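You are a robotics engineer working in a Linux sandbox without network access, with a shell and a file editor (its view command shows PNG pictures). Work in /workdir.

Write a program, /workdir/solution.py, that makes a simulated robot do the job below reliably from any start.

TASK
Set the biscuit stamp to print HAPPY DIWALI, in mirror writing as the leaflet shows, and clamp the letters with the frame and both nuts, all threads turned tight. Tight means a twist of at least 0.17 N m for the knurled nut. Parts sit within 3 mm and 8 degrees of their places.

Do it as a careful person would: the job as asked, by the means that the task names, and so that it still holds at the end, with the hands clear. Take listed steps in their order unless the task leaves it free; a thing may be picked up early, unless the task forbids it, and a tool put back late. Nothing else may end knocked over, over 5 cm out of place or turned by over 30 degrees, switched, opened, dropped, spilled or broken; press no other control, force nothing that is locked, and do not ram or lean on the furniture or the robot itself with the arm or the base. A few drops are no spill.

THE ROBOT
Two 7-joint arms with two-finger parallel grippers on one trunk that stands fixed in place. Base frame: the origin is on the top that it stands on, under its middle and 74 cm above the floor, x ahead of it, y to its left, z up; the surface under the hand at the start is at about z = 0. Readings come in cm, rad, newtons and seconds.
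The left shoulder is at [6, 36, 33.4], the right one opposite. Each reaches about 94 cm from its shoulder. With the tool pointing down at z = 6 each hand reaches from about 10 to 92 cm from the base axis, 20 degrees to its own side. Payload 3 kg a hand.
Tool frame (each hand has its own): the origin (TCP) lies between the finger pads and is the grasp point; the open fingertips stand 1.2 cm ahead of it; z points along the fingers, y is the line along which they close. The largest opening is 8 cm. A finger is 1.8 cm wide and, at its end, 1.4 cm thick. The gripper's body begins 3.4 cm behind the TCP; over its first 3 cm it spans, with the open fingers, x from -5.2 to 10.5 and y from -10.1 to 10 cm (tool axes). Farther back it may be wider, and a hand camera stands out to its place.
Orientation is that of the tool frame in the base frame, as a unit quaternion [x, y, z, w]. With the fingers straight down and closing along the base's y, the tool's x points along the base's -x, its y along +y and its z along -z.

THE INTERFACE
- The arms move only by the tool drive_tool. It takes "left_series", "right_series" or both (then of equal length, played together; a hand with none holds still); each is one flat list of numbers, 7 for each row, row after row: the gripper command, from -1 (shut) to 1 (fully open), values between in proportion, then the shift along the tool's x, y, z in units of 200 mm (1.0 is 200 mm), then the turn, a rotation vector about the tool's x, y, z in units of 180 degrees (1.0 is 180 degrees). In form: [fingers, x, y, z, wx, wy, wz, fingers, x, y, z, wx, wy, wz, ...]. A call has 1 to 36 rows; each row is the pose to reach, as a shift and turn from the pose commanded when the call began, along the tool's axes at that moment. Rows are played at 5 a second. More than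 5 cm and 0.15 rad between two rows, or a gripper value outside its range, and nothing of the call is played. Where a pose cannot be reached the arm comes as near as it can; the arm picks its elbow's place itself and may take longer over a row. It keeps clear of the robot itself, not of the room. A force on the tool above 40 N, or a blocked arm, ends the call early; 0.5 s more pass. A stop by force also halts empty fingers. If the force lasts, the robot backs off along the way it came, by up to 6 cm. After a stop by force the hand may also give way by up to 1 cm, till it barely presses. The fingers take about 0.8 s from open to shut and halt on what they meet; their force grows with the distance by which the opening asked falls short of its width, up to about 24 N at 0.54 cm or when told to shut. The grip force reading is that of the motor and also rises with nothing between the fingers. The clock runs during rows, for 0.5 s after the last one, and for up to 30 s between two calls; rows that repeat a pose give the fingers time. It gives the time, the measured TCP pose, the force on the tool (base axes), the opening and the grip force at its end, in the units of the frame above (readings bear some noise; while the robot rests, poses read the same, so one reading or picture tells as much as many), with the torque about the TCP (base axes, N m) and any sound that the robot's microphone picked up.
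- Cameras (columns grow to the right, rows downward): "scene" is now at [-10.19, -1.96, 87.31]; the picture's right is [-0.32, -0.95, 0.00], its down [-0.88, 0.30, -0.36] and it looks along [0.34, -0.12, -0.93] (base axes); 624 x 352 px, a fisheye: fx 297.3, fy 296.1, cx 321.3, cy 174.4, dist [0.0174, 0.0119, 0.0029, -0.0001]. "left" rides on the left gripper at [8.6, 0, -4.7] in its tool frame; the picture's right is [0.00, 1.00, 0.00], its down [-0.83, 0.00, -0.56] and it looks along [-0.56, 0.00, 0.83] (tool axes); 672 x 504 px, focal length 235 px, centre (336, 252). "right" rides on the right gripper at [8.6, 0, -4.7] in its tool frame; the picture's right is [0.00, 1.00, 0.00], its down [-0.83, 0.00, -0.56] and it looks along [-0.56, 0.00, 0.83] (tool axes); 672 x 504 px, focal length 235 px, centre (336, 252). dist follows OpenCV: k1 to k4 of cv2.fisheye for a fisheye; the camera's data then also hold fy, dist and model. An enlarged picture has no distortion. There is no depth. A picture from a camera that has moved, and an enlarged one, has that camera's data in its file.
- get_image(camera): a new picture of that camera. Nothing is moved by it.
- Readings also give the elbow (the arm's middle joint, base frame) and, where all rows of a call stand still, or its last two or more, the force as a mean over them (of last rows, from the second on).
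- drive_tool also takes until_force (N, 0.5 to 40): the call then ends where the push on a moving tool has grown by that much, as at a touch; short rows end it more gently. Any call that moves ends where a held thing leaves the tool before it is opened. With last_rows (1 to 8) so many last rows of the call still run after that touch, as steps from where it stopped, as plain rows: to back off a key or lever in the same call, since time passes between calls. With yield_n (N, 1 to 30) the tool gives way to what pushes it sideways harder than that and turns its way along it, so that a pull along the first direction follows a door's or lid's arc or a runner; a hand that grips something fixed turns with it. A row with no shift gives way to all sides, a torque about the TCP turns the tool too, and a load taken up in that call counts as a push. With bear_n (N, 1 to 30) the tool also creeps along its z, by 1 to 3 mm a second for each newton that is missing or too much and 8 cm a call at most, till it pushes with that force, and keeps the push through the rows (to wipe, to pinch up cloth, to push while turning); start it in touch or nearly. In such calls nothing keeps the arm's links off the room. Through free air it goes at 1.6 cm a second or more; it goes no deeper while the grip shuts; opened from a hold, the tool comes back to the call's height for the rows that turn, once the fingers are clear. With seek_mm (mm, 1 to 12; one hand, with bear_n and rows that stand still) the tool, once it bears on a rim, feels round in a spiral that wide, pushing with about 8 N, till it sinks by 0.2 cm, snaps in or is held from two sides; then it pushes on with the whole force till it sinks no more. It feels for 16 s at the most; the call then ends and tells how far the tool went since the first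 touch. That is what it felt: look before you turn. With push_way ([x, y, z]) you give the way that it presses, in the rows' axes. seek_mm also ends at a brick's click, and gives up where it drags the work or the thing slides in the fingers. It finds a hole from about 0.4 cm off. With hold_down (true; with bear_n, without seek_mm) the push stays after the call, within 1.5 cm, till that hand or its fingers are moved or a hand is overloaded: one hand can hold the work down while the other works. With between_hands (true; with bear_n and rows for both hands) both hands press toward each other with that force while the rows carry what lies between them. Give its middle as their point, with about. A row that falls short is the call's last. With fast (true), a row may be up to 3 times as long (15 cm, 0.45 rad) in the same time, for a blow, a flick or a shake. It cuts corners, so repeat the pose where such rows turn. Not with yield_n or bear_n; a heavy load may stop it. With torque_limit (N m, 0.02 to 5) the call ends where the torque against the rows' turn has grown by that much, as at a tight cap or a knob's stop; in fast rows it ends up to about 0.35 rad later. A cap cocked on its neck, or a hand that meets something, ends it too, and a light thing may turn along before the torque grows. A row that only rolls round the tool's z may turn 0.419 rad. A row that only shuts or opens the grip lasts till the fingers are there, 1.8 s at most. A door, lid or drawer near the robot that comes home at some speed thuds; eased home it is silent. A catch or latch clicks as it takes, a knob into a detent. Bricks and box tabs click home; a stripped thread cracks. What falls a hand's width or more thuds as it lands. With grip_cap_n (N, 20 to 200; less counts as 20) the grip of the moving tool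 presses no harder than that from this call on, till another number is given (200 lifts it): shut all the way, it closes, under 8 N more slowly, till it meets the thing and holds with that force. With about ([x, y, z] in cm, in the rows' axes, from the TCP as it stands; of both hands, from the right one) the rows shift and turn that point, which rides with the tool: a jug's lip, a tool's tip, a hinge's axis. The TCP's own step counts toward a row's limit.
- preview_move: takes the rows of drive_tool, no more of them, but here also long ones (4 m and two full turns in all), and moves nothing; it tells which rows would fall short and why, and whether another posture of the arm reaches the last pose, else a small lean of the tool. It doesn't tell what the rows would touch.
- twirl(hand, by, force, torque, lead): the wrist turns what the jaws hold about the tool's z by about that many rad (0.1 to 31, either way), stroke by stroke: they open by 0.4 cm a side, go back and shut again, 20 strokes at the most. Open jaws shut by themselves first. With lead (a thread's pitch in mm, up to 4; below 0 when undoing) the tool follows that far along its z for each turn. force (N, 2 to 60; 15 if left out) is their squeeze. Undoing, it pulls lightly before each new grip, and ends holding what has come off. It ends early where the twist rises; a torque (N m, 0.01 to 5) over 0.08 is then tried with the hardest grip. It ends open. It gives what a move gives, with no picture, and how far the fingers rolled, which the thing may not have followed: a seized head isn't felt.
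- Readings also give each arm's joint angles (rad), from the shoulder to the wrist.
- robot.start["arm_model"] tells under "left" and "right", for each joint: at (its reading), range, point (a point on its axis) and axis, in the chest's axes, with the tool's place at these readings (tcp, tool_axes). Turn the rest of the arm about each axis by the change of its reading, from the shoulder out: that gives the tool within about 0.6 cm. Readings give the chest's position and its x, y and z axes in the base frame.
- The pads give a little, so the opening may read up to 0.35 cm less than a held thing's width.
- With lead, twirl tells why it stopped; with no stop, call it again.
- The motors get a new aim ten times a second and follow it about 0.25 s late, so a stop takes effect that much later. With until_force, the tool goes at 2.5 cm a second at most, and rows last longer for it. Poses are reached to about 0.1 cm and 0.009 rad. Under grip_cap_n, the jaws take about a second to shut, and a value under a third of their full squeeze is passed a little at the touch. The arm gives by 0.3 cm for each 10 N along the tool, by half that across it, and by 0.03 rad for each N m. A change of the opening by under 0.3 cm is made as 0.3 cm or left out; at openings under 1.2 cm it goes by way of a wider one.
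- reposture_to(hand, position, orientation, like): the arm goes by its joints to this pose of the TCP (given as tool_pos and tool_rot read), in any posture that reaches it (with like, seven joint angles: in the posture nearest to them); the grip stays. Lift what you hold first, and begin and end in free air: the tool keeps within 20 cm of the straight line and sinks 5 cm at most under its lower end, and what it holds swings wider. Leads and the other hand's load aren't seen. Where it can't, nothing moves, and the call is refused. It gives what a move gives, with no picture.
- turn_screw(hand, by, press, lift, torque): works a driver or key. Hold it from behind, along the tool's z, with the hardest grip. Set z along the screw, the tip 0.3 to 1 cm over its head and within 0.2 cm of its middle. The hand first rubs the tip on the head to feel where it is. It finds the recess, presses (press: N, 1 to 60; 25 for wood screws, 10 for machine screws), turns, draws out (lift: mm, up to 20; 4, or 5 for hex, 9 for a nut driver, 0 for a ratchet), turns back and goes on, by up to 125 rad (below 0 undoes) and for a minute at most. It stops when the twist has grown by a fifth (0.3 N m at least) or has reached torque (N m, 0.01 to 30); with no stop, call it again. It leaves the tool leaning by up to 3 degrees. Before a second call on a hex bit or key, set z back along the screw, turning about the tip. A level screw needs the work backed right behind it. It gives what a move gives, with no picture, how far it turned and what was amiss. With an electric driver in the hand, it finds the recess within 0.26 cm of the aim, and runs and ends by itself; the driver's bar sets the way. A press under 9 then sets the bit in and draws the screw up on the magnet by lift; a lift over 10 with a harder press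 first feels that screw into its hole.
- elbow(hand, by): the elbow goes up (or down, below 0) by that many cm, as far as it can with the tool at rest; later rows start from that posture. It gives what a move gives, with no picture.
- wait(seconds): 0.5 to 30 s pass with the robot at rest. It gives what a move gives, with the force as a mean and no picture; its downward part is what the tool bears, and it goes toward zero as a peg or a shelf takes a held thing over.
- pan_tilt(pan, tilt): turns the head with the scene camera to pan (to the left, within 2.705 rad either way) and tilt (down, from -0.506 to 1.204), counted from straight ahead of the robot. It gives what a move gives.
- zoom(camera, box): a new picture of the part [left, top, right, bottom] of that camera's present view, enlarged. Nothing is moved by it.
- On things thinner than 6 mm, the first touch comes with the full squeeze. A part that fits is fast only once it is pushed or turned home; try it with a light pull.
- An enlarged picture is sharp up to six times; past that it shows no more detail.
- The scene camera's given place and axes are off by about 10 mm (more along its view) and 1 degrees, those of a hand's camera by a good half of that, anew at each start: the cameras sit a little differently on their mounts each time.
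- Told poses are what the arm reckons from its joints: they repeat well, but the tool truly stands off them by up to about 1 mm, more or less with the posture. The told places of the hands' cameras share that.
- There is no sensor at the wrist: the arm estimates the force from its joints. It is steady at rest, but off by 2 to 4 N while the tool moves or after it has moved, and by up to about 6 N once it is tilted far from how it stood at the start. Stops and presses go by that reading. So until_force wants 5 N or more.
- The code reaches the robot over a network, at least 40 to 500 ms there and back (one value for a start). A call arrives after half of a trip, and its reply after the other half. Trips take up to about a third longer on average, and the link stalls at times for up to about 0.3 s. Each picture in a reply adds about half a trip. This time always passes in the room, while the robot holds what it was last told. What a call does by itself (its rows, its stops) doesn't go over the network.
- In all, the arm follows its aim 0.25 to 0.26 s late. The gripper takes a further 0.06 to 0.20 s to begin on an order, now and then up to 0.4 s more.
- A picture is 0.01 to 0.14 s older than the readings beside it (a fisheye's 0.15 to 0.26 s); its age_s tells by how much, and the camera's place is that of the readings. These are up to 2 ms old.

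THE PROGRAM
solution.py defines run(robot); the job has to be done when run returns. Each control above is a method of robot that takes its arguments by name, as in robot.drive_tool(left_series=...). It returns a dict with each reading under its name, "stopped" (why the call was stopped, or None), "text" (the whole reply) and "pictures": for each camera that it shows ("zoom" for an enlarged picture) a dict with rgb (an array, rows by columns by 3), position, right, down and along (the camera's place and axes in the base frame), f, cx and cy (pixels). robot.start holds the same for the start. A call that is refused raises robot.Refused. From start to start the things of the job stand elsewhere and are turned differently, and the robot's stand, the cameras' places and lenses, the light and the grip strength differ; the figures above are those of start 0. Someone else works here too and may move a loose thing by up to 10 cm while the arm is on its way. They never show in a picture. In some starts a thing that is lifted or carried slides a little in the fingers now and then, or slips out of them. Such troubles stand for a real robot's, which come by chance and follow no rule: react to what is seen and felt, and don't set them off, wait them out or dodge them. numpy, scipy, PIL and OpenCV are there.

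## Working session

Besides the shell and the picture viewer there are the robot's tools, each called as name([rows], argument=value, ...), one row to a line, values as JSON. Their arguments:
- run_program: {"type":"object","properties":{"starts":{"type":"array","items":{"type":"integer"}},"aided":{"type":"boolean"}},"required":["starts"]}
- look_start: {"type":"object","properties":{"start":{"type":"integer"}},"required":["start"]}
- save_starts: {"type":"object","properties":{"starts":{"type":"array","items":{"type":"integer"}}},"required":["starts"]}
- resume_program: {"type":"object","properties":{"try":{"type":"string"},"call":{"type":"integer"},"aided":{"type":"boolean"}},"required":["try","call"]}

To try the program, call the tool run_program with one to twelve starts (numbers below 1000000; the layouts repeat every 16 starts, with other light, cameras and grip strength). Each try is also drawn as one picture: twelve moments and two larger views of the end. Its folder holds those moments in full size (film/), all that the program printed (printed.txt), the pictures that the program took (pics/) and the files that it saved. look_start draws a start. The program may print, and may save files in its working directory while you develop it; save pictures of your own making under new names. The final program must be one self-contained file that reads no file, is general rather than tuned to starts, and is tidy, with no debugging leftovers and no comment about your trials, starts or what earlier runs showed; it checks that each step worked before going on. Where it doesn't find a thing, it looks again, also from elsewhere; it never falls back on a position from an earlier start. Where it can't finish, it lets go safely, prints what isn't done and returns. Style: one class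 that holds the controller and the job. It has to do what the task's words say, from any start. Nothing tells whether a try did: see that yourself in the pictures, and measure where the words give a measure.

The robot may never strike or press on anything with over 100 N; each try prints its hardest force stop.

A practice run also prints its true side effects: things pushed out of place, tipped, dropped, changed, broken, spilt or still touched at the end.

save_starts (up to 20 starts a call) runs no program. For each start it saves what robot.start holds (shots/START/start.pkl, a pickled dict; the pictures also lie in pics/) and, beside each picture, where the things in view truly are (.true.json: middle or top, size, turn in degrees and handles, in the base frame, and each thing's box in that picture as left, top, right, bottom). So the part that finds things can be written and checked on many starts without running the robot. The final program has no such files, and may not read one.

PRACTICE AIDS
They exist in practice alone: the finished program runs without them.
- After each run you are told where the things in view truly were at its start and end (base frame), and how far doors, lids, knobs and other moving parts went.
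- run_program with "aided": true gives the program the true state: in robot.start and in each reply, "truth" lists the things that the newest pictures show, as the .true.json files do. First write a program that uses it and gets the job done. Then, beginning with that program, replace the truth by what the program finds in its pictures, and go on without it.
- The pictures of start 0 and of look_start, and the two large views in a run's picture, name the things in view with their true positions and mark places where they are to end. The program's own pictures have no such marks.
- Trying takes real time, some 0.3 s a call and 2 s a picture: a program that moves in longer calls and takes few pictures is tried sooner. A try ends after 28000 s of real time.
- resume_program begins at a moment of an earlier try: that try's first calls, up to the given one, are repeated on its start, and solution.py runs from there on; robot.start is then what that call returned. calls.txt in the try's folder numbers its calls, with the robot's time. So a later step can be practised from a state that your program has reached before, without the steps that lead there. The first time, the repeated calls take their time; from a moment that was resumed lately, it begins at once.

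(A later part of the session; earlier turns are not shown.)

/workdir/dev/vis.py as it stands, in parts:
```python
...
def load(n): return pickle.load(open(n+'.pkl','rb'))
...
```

View /tmp/a.png

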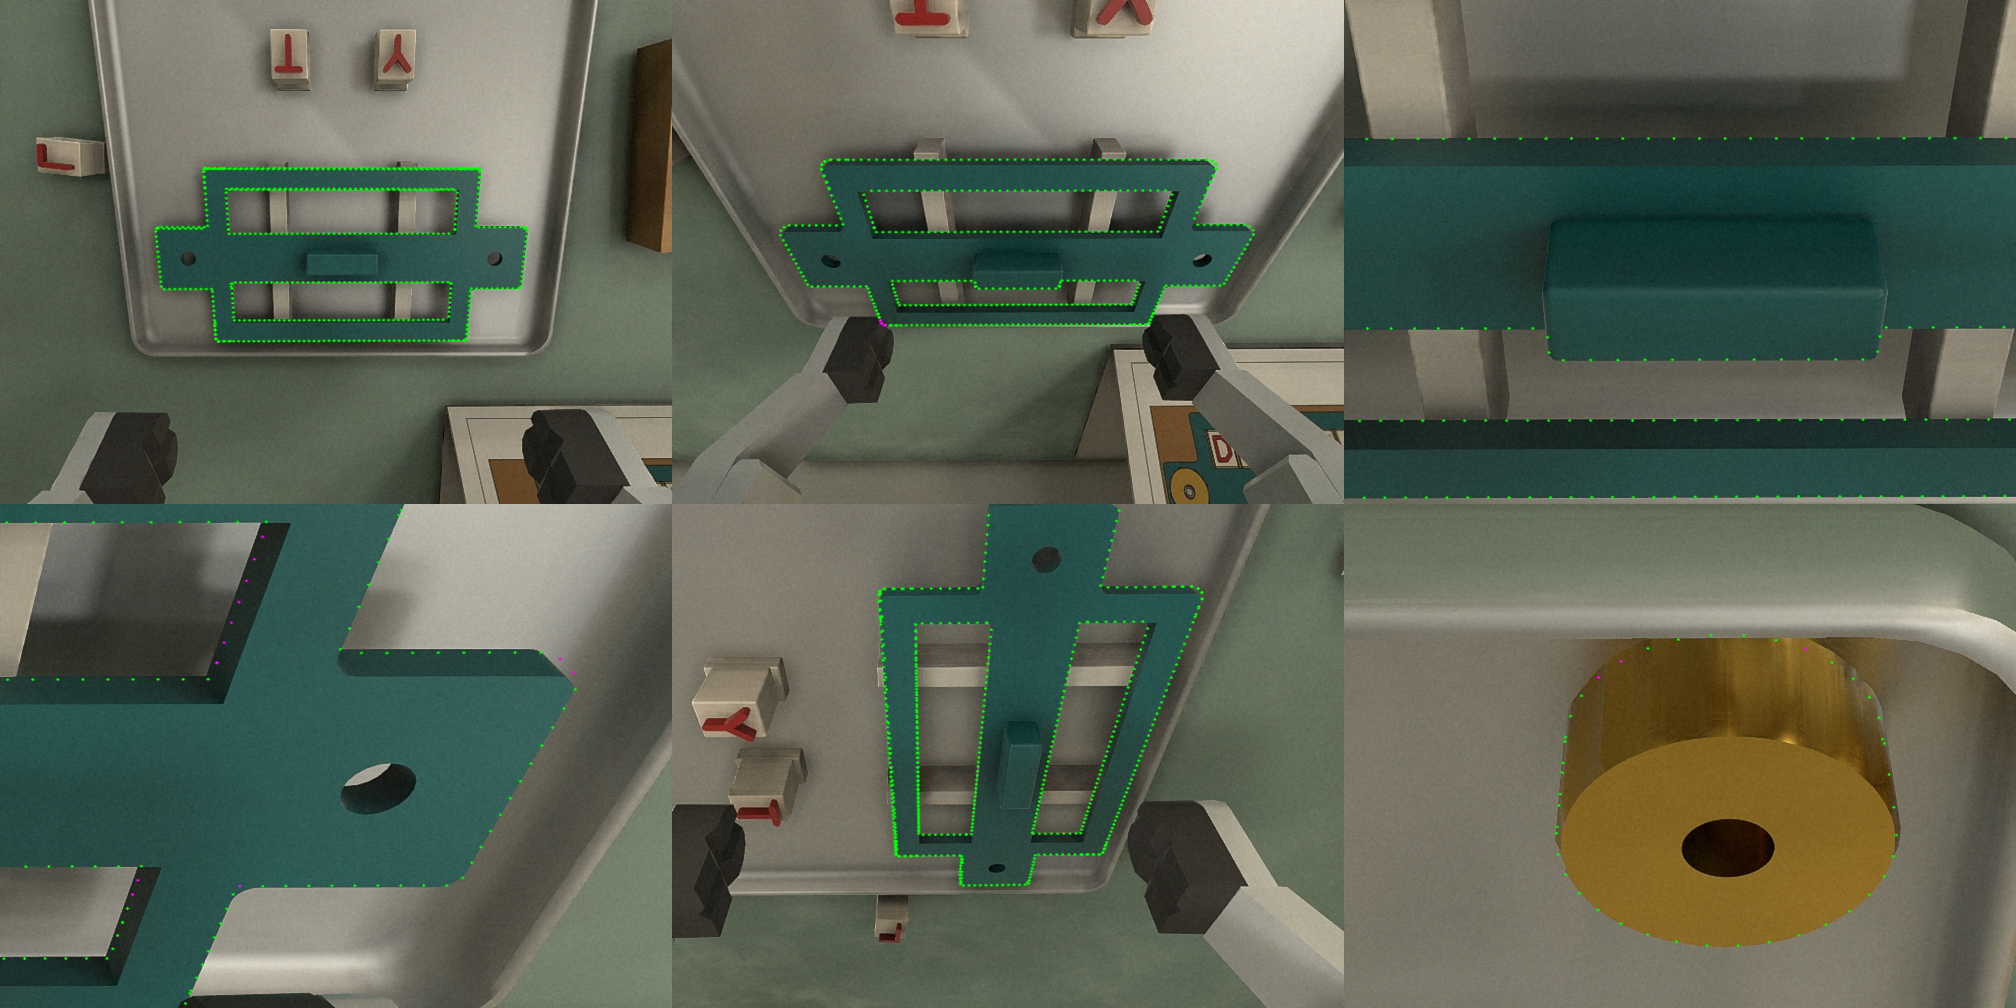

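View /tmp/b.png

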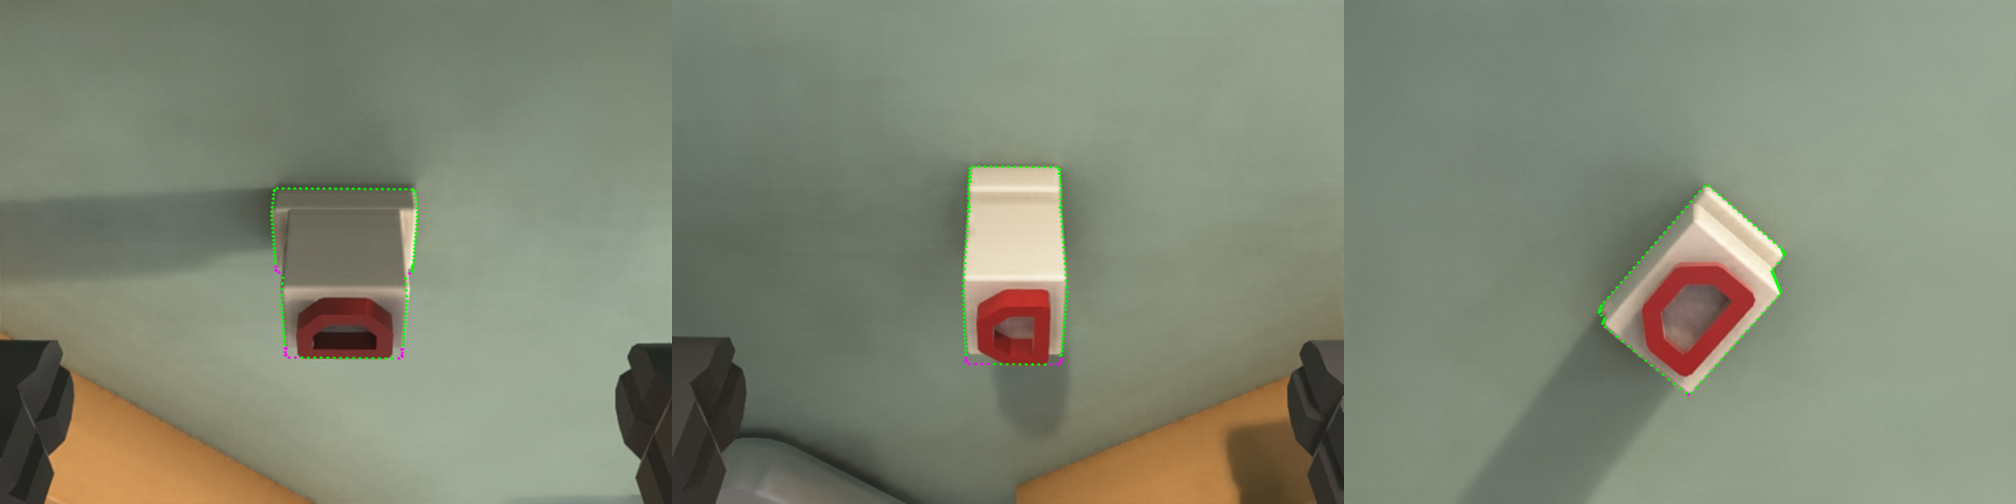

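```bash
cd /workdir; ls; ls dev; wc -l dev/*.py; nproc; free -g
```

```text
data
dev
pics
runs
shots
solution.py
start0
base.py
cal0.py
dims.py
kin.py
mont.py
ortho.py
vis.py
   72 dev/base.py
   22 dev/cal0.py
   66 dev/dims.py
   34 dev/kin.py
   12 dev/mont.py
   20 dev/ortho.py
   89 dev/vis.py
  315 total
2
               total        used        free      shared  buff/cache   available
Mem:               3           0           3           0           0           3
Swap:              0           0           0
```

```bash
cd /workdir; cat dev/vis.py; cat dev/cal0.py; cat dev/kin.py; cat dev/base.py
```

```text
import numpy as np, cv2, pickle
from types import SimpleNamespace as Rec
from scipy.spatial.transform import Rotation

def pose(at=(0,0,0), turn=(0,0,0)):
    T=np.eye(4); T[:3,:3]=cv2.Rodrigues(np.asarray(turn,float))[0]; T[:3,3]=at; return T
def inv(T):
    out=np.eye(4); out[:3,:3]=T[:3,:3].T; out[:3,3]=-T[:3,:3].T@T[:3,3]; return out
def carry(T,P): return np.asarray(P,float)@T[:3,:3].T+T[:3,3]
def nudge(T,x):
    out=pose(T[:3,3]+x[:3],x[3:6]); out[:3,:3]=out[:3,:3]@T[:3,:3]; return out
def prism(o,z0,z1): 
    o=np.asarray(o,float); return np.stack([np.c_[o,np.full(len(o),z)] for z in (z0,z1)])
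def box(x0,x1,y0,y1,z0,z1): return prism([(x0,y0),(x1,y0),(x1,y1),(x0,y1)],z0,z1)
def slab(hx,hy,z0,z1,x=0,y=0): return box(x-hx,x+hx,y-hy,y+hy,z0,z1)
def disc(r,z0,z1,x=0,y=0,n=24):
    a=np.arange(n)*2*np.pi/n; return prism(np.c_[x+r*np.cos(a),y+r*np.sin(a)],z0,z1)
def shape(parts,channel,step,near=False):
    P=[];D=[]
    for v in parts:
        for a,b in zip(np.r_[v[0],v[1],v[0]],np.r_[np.roll(v[0],1,0),np.roll(v[1],1,0),v[1]]):
            L=np.linalg.norm(b-a)
            if L<1e-6: continue
            n=max(1,round(L/step)); P.append(a+np.outer((np.arange(n)+.5)/n,b-a)); D.append(np.tile((b-a)/L,(n,1)))
    return Rec(parts=parts,channel=channel,near=near,points=np.vstack(P),along=np.vstack(D))
def project(view,P):
    return P[...,:2]/np.maximum(P[...,2:],0.3)*view.f+view.centre
def paint(view,parts,T,mask=None):
    if mask is None: mask=np.zeros(view.size,np.uint8)
    for v in parts:
        P=carry(T,v.reshape(-1,3))
        if P[:,2].max()>0.5: cv2.fillConvexPoly(mask,cv2.convexHull(np.round(project(view,P)*16).astype(np.int32)),1,shift=4)
    return mask
def sample(img,uv,mode=cv2.INTER_LINEAR):
    uv=uv.astype(np.float32); return cv2.remap(img,uv[...,0],uv[...,1],mode,borderMode=cv2.BORDER_REPLICATE)
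def mkview(p,white=None):
    rgb=cv2.GaussianBlur(p['rgb'].astype(np.float32),(0,0),0.8); L=np.log(rgb+6)
    a=L[...,0]-L[...,1]; b=L[...,2]-L[...,1]
    if white is None: white=np.median(a),np.median(b)
    a=a-white[0]; b=b-white[1]
    T=np.eye(4); T[:3,:3]=Rotation.from_matrix(np.c_[p['right'],p['down'],p['along']]).as_matrix(); T[:3,3]=p['position']
    return Rec(rgb=p['rgb'],f=p['f'],centre=np.array([p['cx'],p['cy']])-0.5,size=a.shape,pose=T,told=T,a=a,b=b,red=a+b,teal=-a,wood=-b,brass=-b,any=L,light=L[...,1].copy(),dark=-L[...,1],hidden=np.zeros(a.shape,np.uint8))
def outline(view,sh,T,reach):
    P=carry(T,sh.points); uv=project(view,P); t=project(view,P+0.01*sh.along@T[:3,:3].T)-uv
    n=np.c_[t[:,1],-t[:,0]]/np.maximum(np.linalg.norm(t,axis=1,keepdims=True),1e-9)
    mask=paint(view,sh.parts,T)
    side=sample(mask,uv[:,None]+n[:,None]*np.array([-1.8,1.8])[:,None],cv2.INTER_NEAREST).astype(int)
    n*=np.where(side[:,0]>side[:,1],1,-1)[:,None]
    keep=(side[:,0]!=side[:,1])&(P[:,2]>1)&(uv>3).all(1)&(uv<np.array(view.size[::-1])-4).all(1)
    if sh.near: keep&=(np.cross(sh.along,[0,0,1])*(inv(T)[:3,3]-sh.points)).sum(1)>0.3
    keep&=sample(view.hidden,uv[None],cv2.INTER_NEAREST)[0]==0
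    outline.keep=keep; pts,uv,n=sh.points[keep],uv[keep],n[keep]
    if not len(pts): return pts,n,np.zeros(0),np.zeros(0)
    s=np.arange(-reach-1,reach+2.)
    tang=np.c_[-n[:,1],n[:,0]]
    prof=sum(sample(getattr(view,sh.channel),uv[:,None]+k*tang[:,None]+n[:,None]*s[:,None]) for k in(-1.5,0,1.5))/3
    g=(prof[:,:-2]-prof[:,2:])/2
    if g.ndim==3: g=np.linalg.norm(g,axis=2)/1.7
    g=np.maximum(g,0)
    w=g*np.exp(-0.5*(s[1:-1]/reach)**2)
    k=np.clip(w.argmax(1),1,g.shape[1]-2); r=np.arange(len(k))
    lo,mid,hi=g[r,k-1],g[r,k],g[r,k+1]
    off=s[1:-1][k]+np.clip(0.5*(lo-hi)/np.minimum(lo-2*mid+hi,-1e-6),-1,1)
    return pts,n,(uv*n).sum(1)+off,np.clip((mid-0.008)/0.025,0,1)
def fit(views,shapes,place,sigma,reaches,x=None):
    sigma=np.asarray(sigma,float); x=np.zeros(len(sigma)) if x is None else x.copy()
    for reach in reaches:
        found=[(v,outline(v,s,place(x,v),reach)) for v in views for s in shapes]
        w0=np.concatenate([e[3] for _,e in found])
        def miss(x): return np.concatenate([(project(v,carry(place(x,v),p))*n).sum(1)-d for v,(p,n,d,_) in found])
        if len(w0)<8: return x,0.0
        r=miss(x); J=np.stack([(miss(x+e*sigma*0.01)-r)/0.01 for e in np.eye(len(x))],1); u=np.zeros(len(x))
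        scale=max(0.5,reach/6)
        for k in (3,2,1,1,1):
            w=w0/(1+((r+J@u)/(k*scale))**2)/(2*scale)**2
            u=np.linalg.solve(J.T@(J*w[:,None])+np.eye(len(x)),-J.T@(w*r)-x/sigma)
        x=x+u*sigma; r=r+J@u
    fit.last=(found,r)
    return x,float(np.mean(w0*(abs(r)<1.5)))
def draw(view,items,scale=1):
    im=cv2.resize(view.rgb,None,fx=scale,fy=scale,interpolation=cv2.INTER_CUBIC)
    for sh,T in items:
        p,n,d,w=outline(view,sh,T,3)
        for u,ww in zip(project(view,carry(T,p)),w):
            cv2.circle(im,tuple(np.round(((u+.5)*scale-.5)*8).astype(int)),6,(0,255,0) if ww>.5 else (255,0,255),-1,cv2.LINE_AA,3)
    return im
def load(n): return pickle.load(open(n+'.pkl','rb'))
MOUNT=np.eye(4); _a=np.radians(34.11)
MOUNT[:3,:3]=np.c_[[0,1,0],[-np.cos(_a),0,-np.sin(_a)],[-np.sin(_a),0,np.cos(_a)]]; MOUNT[:3,3]=[8.6,0,-4.7]
import sys; sys.path.insert(0,'dev')
from vis import *
np.set_printoptions(precision=3,suppress=True,linewidth=170)
SL=[(( 2-i)*1.76,2.2) for i in range(5)]+[((2.5-i)*1.76,-2.2) for i in range(6)]
TOP=2.2
BLOCK=shape([slab(8.8,4.6,0.1,TOP)],'wood',0.25)
RIMS=shape([slab(.8,1.25,TOP,TOP,x,y) for x,y in SL],'dark',0.4,near=True)
def calib(s,h):
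    D=[load(f'data/{s}/{h}{k}') for k in range(3)]
    B=[t for t in D[1]['truth'] if t['name']=='stamp block'][0]
    B0=pose([*B['centre'][:2],0],[0,0,np.radians(B['yaw'])])
    V=[mkview(d['pic'],(-.13,-.1)) for d in D]
    place=lambda x,v: inv(v.told@pose(x[6:9],x[9:12]))@nudge(B0,x[:6])
    sg=[.3,.3,.05,.002,.002,.02,.5,.5,.5,.015,.015,.015]
    x,q=fit(V,[BLOCK],place,sg,[40,30,16,8])
    x,q=fit(V,[BLOCK,RIMS],place,sg,[6,4,3,3],x)
    return x,q,V,place
if __name__=='__main__':
  for s in range(16):
    for h in('left','right'):
        x,q,V,place=calib(s,h); print(s,h,x[:3],x[5].round(4),x[6:9],x[9:],round(q,2),np.median(abs(fit.last[1])).round(2))
        if (s,h)==(12,'right'): cv2.imwrite('/tmp/a.png',np.hstack([draw(v,[(BLOCK,place(x,v)),(RIMS,place(x,v))]) for v in V])[...,::-1])
import numpy as np
from scipy.spatial.transform import Rotation as Rot
def rodr(a,t):
    K=np.array([[0,-a[2],a[1]],[a[2],0,-a[0]],[-a[1],a[0],0]])
    return np.eye(3)+np.sin(t)*K+(1-np.cos(t))*K@K
class Arm:
    def __init__(s,start,h):
        m=start['arm_model'][h]; c=np.array(start['chest position'])
        s.q0=np.array(m['at']); s.rng=np.array(m['range']); s.pt=np.array(m['point'])+c
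        s.ax=np.array(m['axis']); s.ax/=np.linalg.norm(s.ax,axis=1)[:,None]
        s.tcp=np.array(m['tcp'])+c; s.R0=Rot.from_matrix(np.array(m['tool_axes']).T).as_matrix()
    def fk(s,q):
        R=np.eye(3); t=np.zeros(3); P=[];A=[]
        for i in range(7):
            p=R@s.pt[i]+t; a=R@s.ax[i]; P.append(p);A.append(a)
            Q=rodr(a,q[i]-s.q0[i]); R=Q@R; t=Q@(t-p)+p
        return R@s.tcp+t,R@s.R0,np.array(P),np.array(A)
    def ik(s,p,R,q,it=60,margin=0.03):
        q=np.array(q,float)
        for k in range(it):
            x,M,P,A=s.fk(q)
            e=np.r_[(p-x)/30,Rot.from_matrix(R@M.T).as_rotvec()]
            if np.linalg.norm(e)<1e-3: return q
            J=np.r_[np.cross(A,x-P).T/30,A.T]
            free=np.ones(7)
            for _ in range(3):
                Jf=J*free
                dq=Jf.T@np.linalg.solve(Jf@Jf.T+1e-3*np.eye(6),e)
                dq*=min(1,0.4/max(abs(dq).max(),1e-9))
                bad=((q+dq<s.rng[:,0]+margin)|(q+dq>s.rng[:,1]-margin))&(free>0)&((q<=s.rng[:,0]+margin+1e-6)|(q>=s.rng[:,1]-margin-1e-6))
                if not bad.any(): break
                free[bad]=0
            q=np.clip(q+dq,s.rng[:,0]+margin,s.rng[:,1]-margin)
        return None
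import time, pickle, json
import numpy as np, cv2
from scipy.spatial.transform import Rotation as Rot

def down(yaw, pitch=0.0):
    """tool straight down, turned by yaw (deg) about base z; yaw 0 = quaternion [0,1,0,0]"""
    return Rot.from_euler('z', yaw, degrees=True) * Rot.from_quat([0,1,0,0]) * Rot.from_euler('y', pitch, degrees=True)

class Ctl:
    def __init__(s, robot):
        s.r=robot; s.last=robot.start
        s.cmd={h:(np.array(s.last[h+'_tool_pos'],float),Rot.from_quat(s.last[h+'_tool_rot'])) for h in('left','right')}
        s.g={'left':1.0,'right':1.0}
        s.n=0
    def pose(s,h):
        return np.array(s.last[h+'_tool_pos'],float),Rot.from_quat(s.last[h+'_tool_rot'])
    def move(s,h,p=None,R=None,g=None,step=4.0,rstep=0.13,hold=0,**kw):
        p0,R0=s.cmd[h]
        p=p0 if p is None else np.array(p,float); R=R0 if R is None else R
        if g is not None: s.g[h]=g
        rv=(R0.inv()*R).as_rotvec(); d=p-p0
        n=max(1,int(np.ceil(max(np.linalg.norm(d)/step,np.linalg.norm(rv)/rstep))))
        k=0
        while k<n:
            m=min(n-k,36-hold)
            pa,Ra=p0+d*k/n,R0*Rot.from_rotvec(rv*k/n)
            rows=[]
            for i in list(range(k+1,k+m+1))+([n]*hold if k+m==n else []):
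                pi,Ri=p0+d*i/n,R0*Rot.from_rotvec(rv*i/n)
                rows+= [s.g[h]]+list(Ra.inv().apply(pi-pa)/20)+list((Ra.inv()*Ri).as_rotvec()/np.pi)
            t=time.time()
            s.last=s.r.drive_tool(**{h+'_series':[float(x) for x in rows]},**kw)
            k+=m
            if s.last['stopped']: break
        s.cmd[h]=(p,R)
        pp,RR=s.pose(h)
        print(h,'->',np.round(p,2),'at',pp,'rot err',round((RR.inv()*R).magnitude(),4),'F',s.last[h+'_force'],'w',s.last[h+'_gripper_width'],'stop',s.last['stopped'],'pics',list(s.last.get('pictures',{})),'t',s.last['time_s'])
        if s.last['stopped']: s.cmd[h]=(pp,RR)
        return s.last
    def pic(s,cam,name,box=None):
        o=s.r.get_image(camera=cam) if box is None else s.r.zoom(camera=cam,box=box)
        p=o['pictures'][cam if box is None else 'zoom']
        pickle.dump({'pic':p,'truth':o.get('truth'),'read':{k:v for k,v in s.last.items() if k not in('pictures','truth')}},open(name+'.pkl','wb'))
        return p
    def campose(s,h):
        p,R=s.pose(h)
        M=R.as_matrix()
        return p+M@np.array([8.6,0,-4.7]), M@np.array([0,1,0]), M@np.array([-0.8279,0,-0.5608]), M@np.array([-0.5608,0,0.8279])
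    def zoom_at(s,h,pt,name,z=6):
        c,r,d,a=s.campose(h); v=np.array(pt)-c
        u=336+235*(v@r)/(v@a); w=252+235*(v@d)/(v@a)
        hw=336/z; 
        hh=hw*.75; u=np.clip(u,hw,672-hw); w=np.clip(w,hh,504-hh)
        return s.pic(h,name,[int(u-hw),int(w-hh),int(u+hw),int(w+hh)])
    def repo(s,h,p,R,like=None):
        kw={} if like is None else {'like':[float(x) for x in like]}
        try:
            s.last=s.r.reposture_to(hand=h,position=[float(x) for x in p],orientation=[float(x) for x in R.as_quat()],**kw)
        except s.r.Refused as e:
            print('REFUSED',h,p,e); return False
        s.cmd[h]=(np.array(p,float),R)
        print('repo',h,p,'at',s.last[h+'_tool_pos'],s.last[h+'_joint angles'],'t',s.last['time_s'],s.last['stopped'])
        return True
    def scene_at(s,pt,name,half=52):
        p=s.scn; v=np.array(pt)-p['position']; c=np.array([v@p['right'],v@p['down'],v@p['along']])
        r=np.hypot(c[0],c[1]); th=np.arctan2(r,c[2]); k=p['dist']
        td=th*(1+k[0]*th**2+k[1]*th**4+k[2]*th**6+k[3]*th**8)
        u,w=p['cx']+p['f']*td*c[0]/r,p['cy']+p['fy']*td*c[1]/r
        return s.pic('scene',name,[int(u-half),int(w-half),int(u+half),int(w+half)])
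def frame_of(x,z):
    z=np.array(z,float); z/=np.linalg.norm(z); x=np.array(x,float); x-=z*(x@z); x/=np.linalg.norm(x)
    return Rot.from_matrix(np.c_[x,np.cross(z,x),z])
```

```bash
cd /workdir; cat solution.py; cat dev/mont.py dev/ortho.py; ls runs runs/003_start0 runs/005_start2
```

```text
import time, pickle, json
import numpy as np, cv2
from scipy.spatial.transform import Rotation as Rot

def down(yaw, pitch=0.0):
    """tool straight down, turned by yaw (deg) about base z; yaw 0 = quaternion [0,1,0,0]"""
    return Rot.from_euler('z', yaw, degrees=True) * Rot.from_quat([0,1,0,0]) * Rot.from_euler('y', pitch, degrees=True)

class Ctl:
    def __init__(s, robot):
        s.r=robot; s.last=robot.start
        s.cmd={h:(np.array(s.last[h+'_tool_pos'],float),Rot.from_quat(s.last[h+'_tool_rot'])) for h in('left','right')}
        s.g={'left':1.0,'right':1.0}
        s.n=0
    def pose(s,h):
        return np.array(s.last[h+'_tool_pos'],float),Rot.from_quat(s.last[h+'_tool_rot'])
    def move(s,h,p=None,R=None,g=None,step=4.0,rstep=0.13,hold=0,**kw):
        p0,R0=s.cmd[h]
        p=p0 if p is None else np.array(p,float); R=R0 if R is None else R
        if g is not None: s.g[h]=g
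        rv=(R0.inv()*R).as_rotvec(); d=p-p0
        n=max(1,int(np.ceil(max(np.linalg.norm(d)/step,np.linalg.norm(rv)/rstep))))
        k=0
        while k<n:
            m=min(n-k,36-hold)
            pa,Ra=p0+d*k/n,R0*Rot.from_rotvec(rv*k/n)
            rows=[]
            for i in list(range(k+1,k+m+1))+([n]*hold if k+m==n else []):
                pi,Ri=p0+d*i/n,R0*Rot.from_rotvec(rv*i/n)
                rows+= [s.g[h]]+list(Ra.inv().apply(pi-pa)/20)+list((Ra.inv()*Ri).as_rotvec()/np.pi)
            t=time.time()
            s.last=s.r.drive_tool(**{h+'_series':[float(x) for x in rows]},**kw)
            k+=m
            if s.last['stopped']: break
        s.cmd[h]=(p,R)
        pp,RR=s.pose(h)
        print(h,'->',np.round(p,2),'at',pp,'rot err',round((RR.inv()*R).magnitude(),4),'F',s.last[h+'_force'],'w',s.last[h+'_gripper_width'],'stop',s.last['stopped'],'pics',list(s.last.get('pictures',{})),'t',s.last['time_s'])
        if s.last['stopped']: s.cmd[h]=(pp,RR)
        return s.last
    def pic(s,cam,name,box=None):
        o=s.r.get_image(camera=cam) if box is None else s.r.zoom(camera=cam,box=box)
        p=o['pictures'][cam if box is None else 'zoom']
        pickle.dump({'pic':p,'truth':o.get('truth'),'read':{k:v for k,v in s.last.items() if k not in('pictures','truth')}},open(name+'.pkl','wb'))
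        return p
    def campose(s,h):
        p,R=s.pose(h)
        M=R.as_matrix()
        return p+M@np.array([8.6,0,-4.7]), M@np.array([0,1,0]), M@np.array([-0.8279,0,-0.5608]), M@np.array([-0.5608,0,0.8279])
    def zoom_at(s,h,pt,name,z=6):
        c,r,d,a=s.campose(h); v=np.array(pt)-c
        u=336+235*(v@r)/(v@a); w=252+235*(v@d)/(v@a)
        hw=336/z; 
        hh=hw*.75; u=np.clip(u,hw,672-hw); w=np.clip(w,hh,504-hh)
        return s.pic(h,name,[int(u-hw),int(w-hh),int(u+hw),int(w+hh)])
    def repo(s,h,p,R,like=None):
        kw={} if like is None else {'like':[float(x) for x in like]}
        try:
            s.last=s.r.reposture_to(hand=h,position=[float(x) for x in p],orientation=[float(x) for x in R.as_quat()],**kw)
        except s.r.Refused as e:
            print('REFUSED',h,p,e); return False
        s.cmd[h]=(np.array(p,float),R)
        print('repo',h,p,'at',s.last[h+'_tool_pos'],s.last[h+'_joint angles'],'t',s.last['time_s'],s.last['stopped'])
        return True
    def scene_at(s,pt,name,half=52):
        p=s.scn; v=np.array(pt)-p['position']; c=np.array([v@p['right'],v@p['down'],v@p['along']])
        r=np.hypot(c[0],c[1]); th=np.arctan2(r,c[2]); k=p['dist']
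        td=th*(1+k[0]*th**2+k[1]*th**4+k[2]*th**6+k[3]*th**8)
        u,w=p['cx']+p['f']*td*c[0]/r,p['cy']+p['fy']*td*c[1]/r
        return s.pic('scene',name,[int(u-half),int(w-half),int(u+half),int(w+half)])
def frame_of(x,z):
    z=np.array(z,float); z/=np.linalg.norm(z); x=np.array(x,float); x-=z*(x@z); x/=np.linalg.norm(x)
    return Rot.from_matrix(np.c_[x,np.cross(z,x),z])
def run(robot):
    c=Ctl(robot)
    import builtins; pr=builtins.print
    builtins.print=lambda *a,**k: open('log.txt','a').write(' '.join(map(str,a))+'\n')
    robot.pan_tilt(pan=0,tilt=1.0)
    for h,sg in(('left',1),('right',-1)):
        p=c.cmd[h][0].copy(); p[2]=38
        c.move(h,p); c.move(h,[45,36*sg,38])
    c.scn=c.pic('scene','s')
    for i,x in enumerate((18,48)):
        for j,y in enumerate((39,13,-13,-39)):
            c.scene_at([x,y,0],f's{i}{j}',half=54)
    o=robot.zoom(camera='scene',box=[250,150,400,300])
    B=[t for t in o['truth'] if t['name']=='stamp block'][0]['centre']
    for h,sg in(('left',1),('right',-1)):
        for k,(yaw,z,back) in enumerate(((90*sg,9,2),(0,9,0),(-90*sg,9,2))):
            R=down(yaw); x=R.apply([1,0,0])
            c.move(h,np.array([B[0],B[1],z])-x*back,R,step=4.5,rstep=0.14)
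            c.zoom_at(h,[B[0],B[1],2.2],f'{h}{k}',z=1.6)
        c.move(h,[B[0],B[1]+sg*10,20],down(0))
        c.move(h,[45,36*sg,38],down(0))
import sys,pickle,numpy as np
from PIL import Image,ImageDraw
def load(n):
    if n.endswith('.png') or n.endswith('.jpg'): return Image.open(n).convert('RGB')
    return Image.fromarray(pickle.load(open(n+'.pkl','rb'))['pic']['rgb'])
out=sys.argv[1]; cols=int(sys.argv[2]); ims=[load(n) for n in sys.argv[3:]]
w=max(i.width for i in ims); h=max(i.height for i in ims)
W=Image.new('RGB',(w*cols,h*((len(ims)+cols-1)//cols)))
for k,i in enumerate(ims):
    ImageDraw.Draw(i).text((3,3),sys.argv[3+k][-30:],fill=(255,255,0))
    W.paste(i,((k%cols)*w,(k//cols)*h))
W.save(out)
import pickle,numpy as np,cv2,sys
def proj(p,P):
    v=P-p['position']; z=v@p['along']
    return p['cx']+p['f']*(v@p['right'])/z,p['cy']+p['f']*(v@p['down'])/z
def ortho(s,S=9,z=0):
    X,Y=np.meshgrid(np.arange(66,2,-1/S),np.arange(54,-54,-1/S),indexing='ij'); P=np.stack([X,Y,0*X+z],-1)
    out=np.zeros(X.shape+(3,),np.uint8); best=np.zeros(X.shape)
    for i in range(2):
        for j in range(4):
            p=pickle.load(open(f'/workdir/data/{s}/s{i}{j}.pkl','rb'))['pic']
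            u,v=proj(p,P); h,w=p['rgb'].shape[:2]
            m=np.minimum(np.minimum(u,w-1-u),np.minimum(v,h-1-v))
            im=cv2.remap(cv2.GaussianBlur(p['rgb'],(0,0),0.7),u.astype('f4'),v.astype('f4'),cv2.INTER_LINEAR)
            k=m>best; out[k]=im[k]; best[k]=m[k]
    cv2.putText(out,str(s),(5,25),0,0.9,(255,255,0),2)
    return out
if __name__=='__main__':
    for k in range(4):
        ims=[ortho(s) for s in range(4*k,4*k+4)]
        cv2.imwrite(f'/tmp/o{k}.png',np.vstack([np.hstack(ims[:2]),np.hstack(ims[2:])])[...,::-1])
runs:
002_start0
003_start0
004_start2
005_start2
006_start0
006_start1
006_start2
006_start3
006_start4
006_start5
006_start6
006_start7
007_start10
007_start11
007_start12
007_start13
007_start14
007_start15
007_start8
007_start9

runs/003_start0:
b0.pkl
b1.pkl
b2.pkl
b3.pkl
b4.pkl
calls.txt
d0.pkl
d1.pkl
d2.pkl
f0.pkl
f1.pkl
f2.pkl
film
film.png
g0.pkl
g1.pkl
leaf1.pkl
leaf2.pkl
leaf3.pkl
leaf4.pkl
n0.pkl
n1.pkl
pics
printed.txt
solution.py

runs/005_start2:
calls.txt
f0.pkl
f1.pkl
f2.pkl
f3.pkl
f4.pkl
film
film.png
h0.pkl
h0z.pkl
h1.pkl
h1z.pkl
l0.pkl
l1.pkl
n0.pkl
n1.pkl
pics
printed.txt
s.pkl
solution.py
```

View /workdir/start0/pics/000_scene.png

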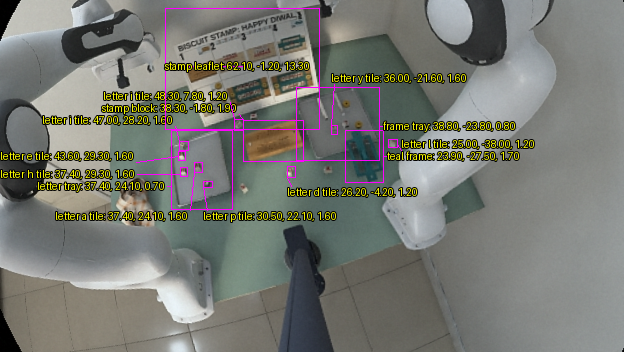

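```bash
cd /workdir; python dev/ortho.py; python - <<'E'
import sys; sys.path.insert(0,'dev')
from vis import *
d=load('data/0/s11')
for t in d['truth']: print(t)
print(d['pic'].keys())
E
```

```text
{'name': 'stamp block', 'centre': [38.3, -1.8, 1.9], 'size': [17.6, 9.2, 3.7], 'yaw': -90.0, 'tilt': 0, 'foot_top_z': [0.0, 3.7]}
{'name': 'letter h tile', 'centre': [37.4, 29.3, 1.6], 'size': [1.5, 2.4, 2.4], 'yaw': -90.0, 'tilt': 0, 'foot_top_z': [0.4, 2.8]}
{'name': 'letter a tile', 'centre': [49.2, 2.1, 1.2], 'size': [1.5, 2.4, 2.4], 'yaw': -8.0, 'tilt': 0, 'foot_top_z': [0.0, 2.4]}
{'name': 'letter p tile', 'centre': [30.5, 22.1, 1.6], 'size': [1.5, 2.4, 2.4], 'yaw': -21.0, 'tilt': 0, 'foot_top_z': [0.4, 2.8]}
{'name': 'letter y tile', 'centre': [36.0, -21.6, 1.6], 'size': [1.5, 2.4, 2.4], 'yaw': -90.0, 'tilt': 0, 'foot_top_z': [0.4, 2.8]}
{'name': 'letter d tile', 'centre': [26.2, -4.2, 1.2], 'size': [1.5, 2.4, 2.4], 'yaw': 49.0, 'tilt': 0, 'foot_top_z': [0.0, 2.4]}
{'name': 'letter i tile', 'centre': [47.0, 28.2, 1.6], 'size': [1.5, 2.4, 2.4], 'yaw': 136.0, 'tilt': 0, 'foot_top_z': [0.4, 2.8]}
{'name': 'letter w tile', 'centre': [23.0, -15.3, 1.2], 'size': [1.5, 2.4, 2.4], 'yaw': 172.0, 'tilt': 0, 'foot_top_z': [0.0, 2.4]}
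{'name': 'letter a tile', 'centre': [37.4, 24.1, 1.6], 'size': [1.5, 2.4, 2.4], 'yaw': -90.0, 'tilt': 0, 'foot_top_z': [0.4, 2.8]}
{'name': 'letter l tile', 'centre': [25.0, -38.0, 1.2], 'size': [1.5, 2.4, 2.4], 'yaw': -32.0, 'tilt': 0, 'foot_top_z': [0.0, 2.4]}
{'name': 'letter i tile', 'centre': [48.3, 7.8, 1.2], 'size': [1.5, 2.4, 2.4], 'yaw': 30.0, 'tilt': 0, 'foot_top_z': [0.0, 2.4]}
{'name': 'teal frame', 'centre': [23.9, -27.5, 1.7], 'size': [17.2, 8.4, 1.4], 'yaw': -1.0, 'tilt': 7, 'foot_top_z': [0.0, 3.4]}
{'name': 'knurled nut', 'centre': [44.1, -29.2, 0.9], 'size': [2.5, 2.5, 1.0], 'yaw': -140.0, 'tilt': 0, 'foot_top_z': [0.4, 1.5]}
{'name': 'knurled nut', 'centre': [35.0, -30.1, 0.9], 'size': [2.5, 2.5, 1.0], 'yaw': -152.0, 'tilt': 0, 'foot_top_z': [0.4, 1.5]}
{'name': 'letter e tile', 'centre': [43.6, 29.3, 1.6], 'size': [1.5, 2.4, 2.4], 'yaw': -90.0, 'tilt': 0, 'foot_top_z': [0.4, 2.8]}
{'name': 'letter t tile', 'centre': [36.0, -26.0, 1.6], 'size': [1.5, 2.4, 2.4], 'yaw': -90.0, 'tilt': 0, 'foot_top_z': [0.4, 2.8]}
dict_keys(['position', 'right', 'down', 'along', 'f', 'cx', 'cy', 'age_s', 'rgb'])
```

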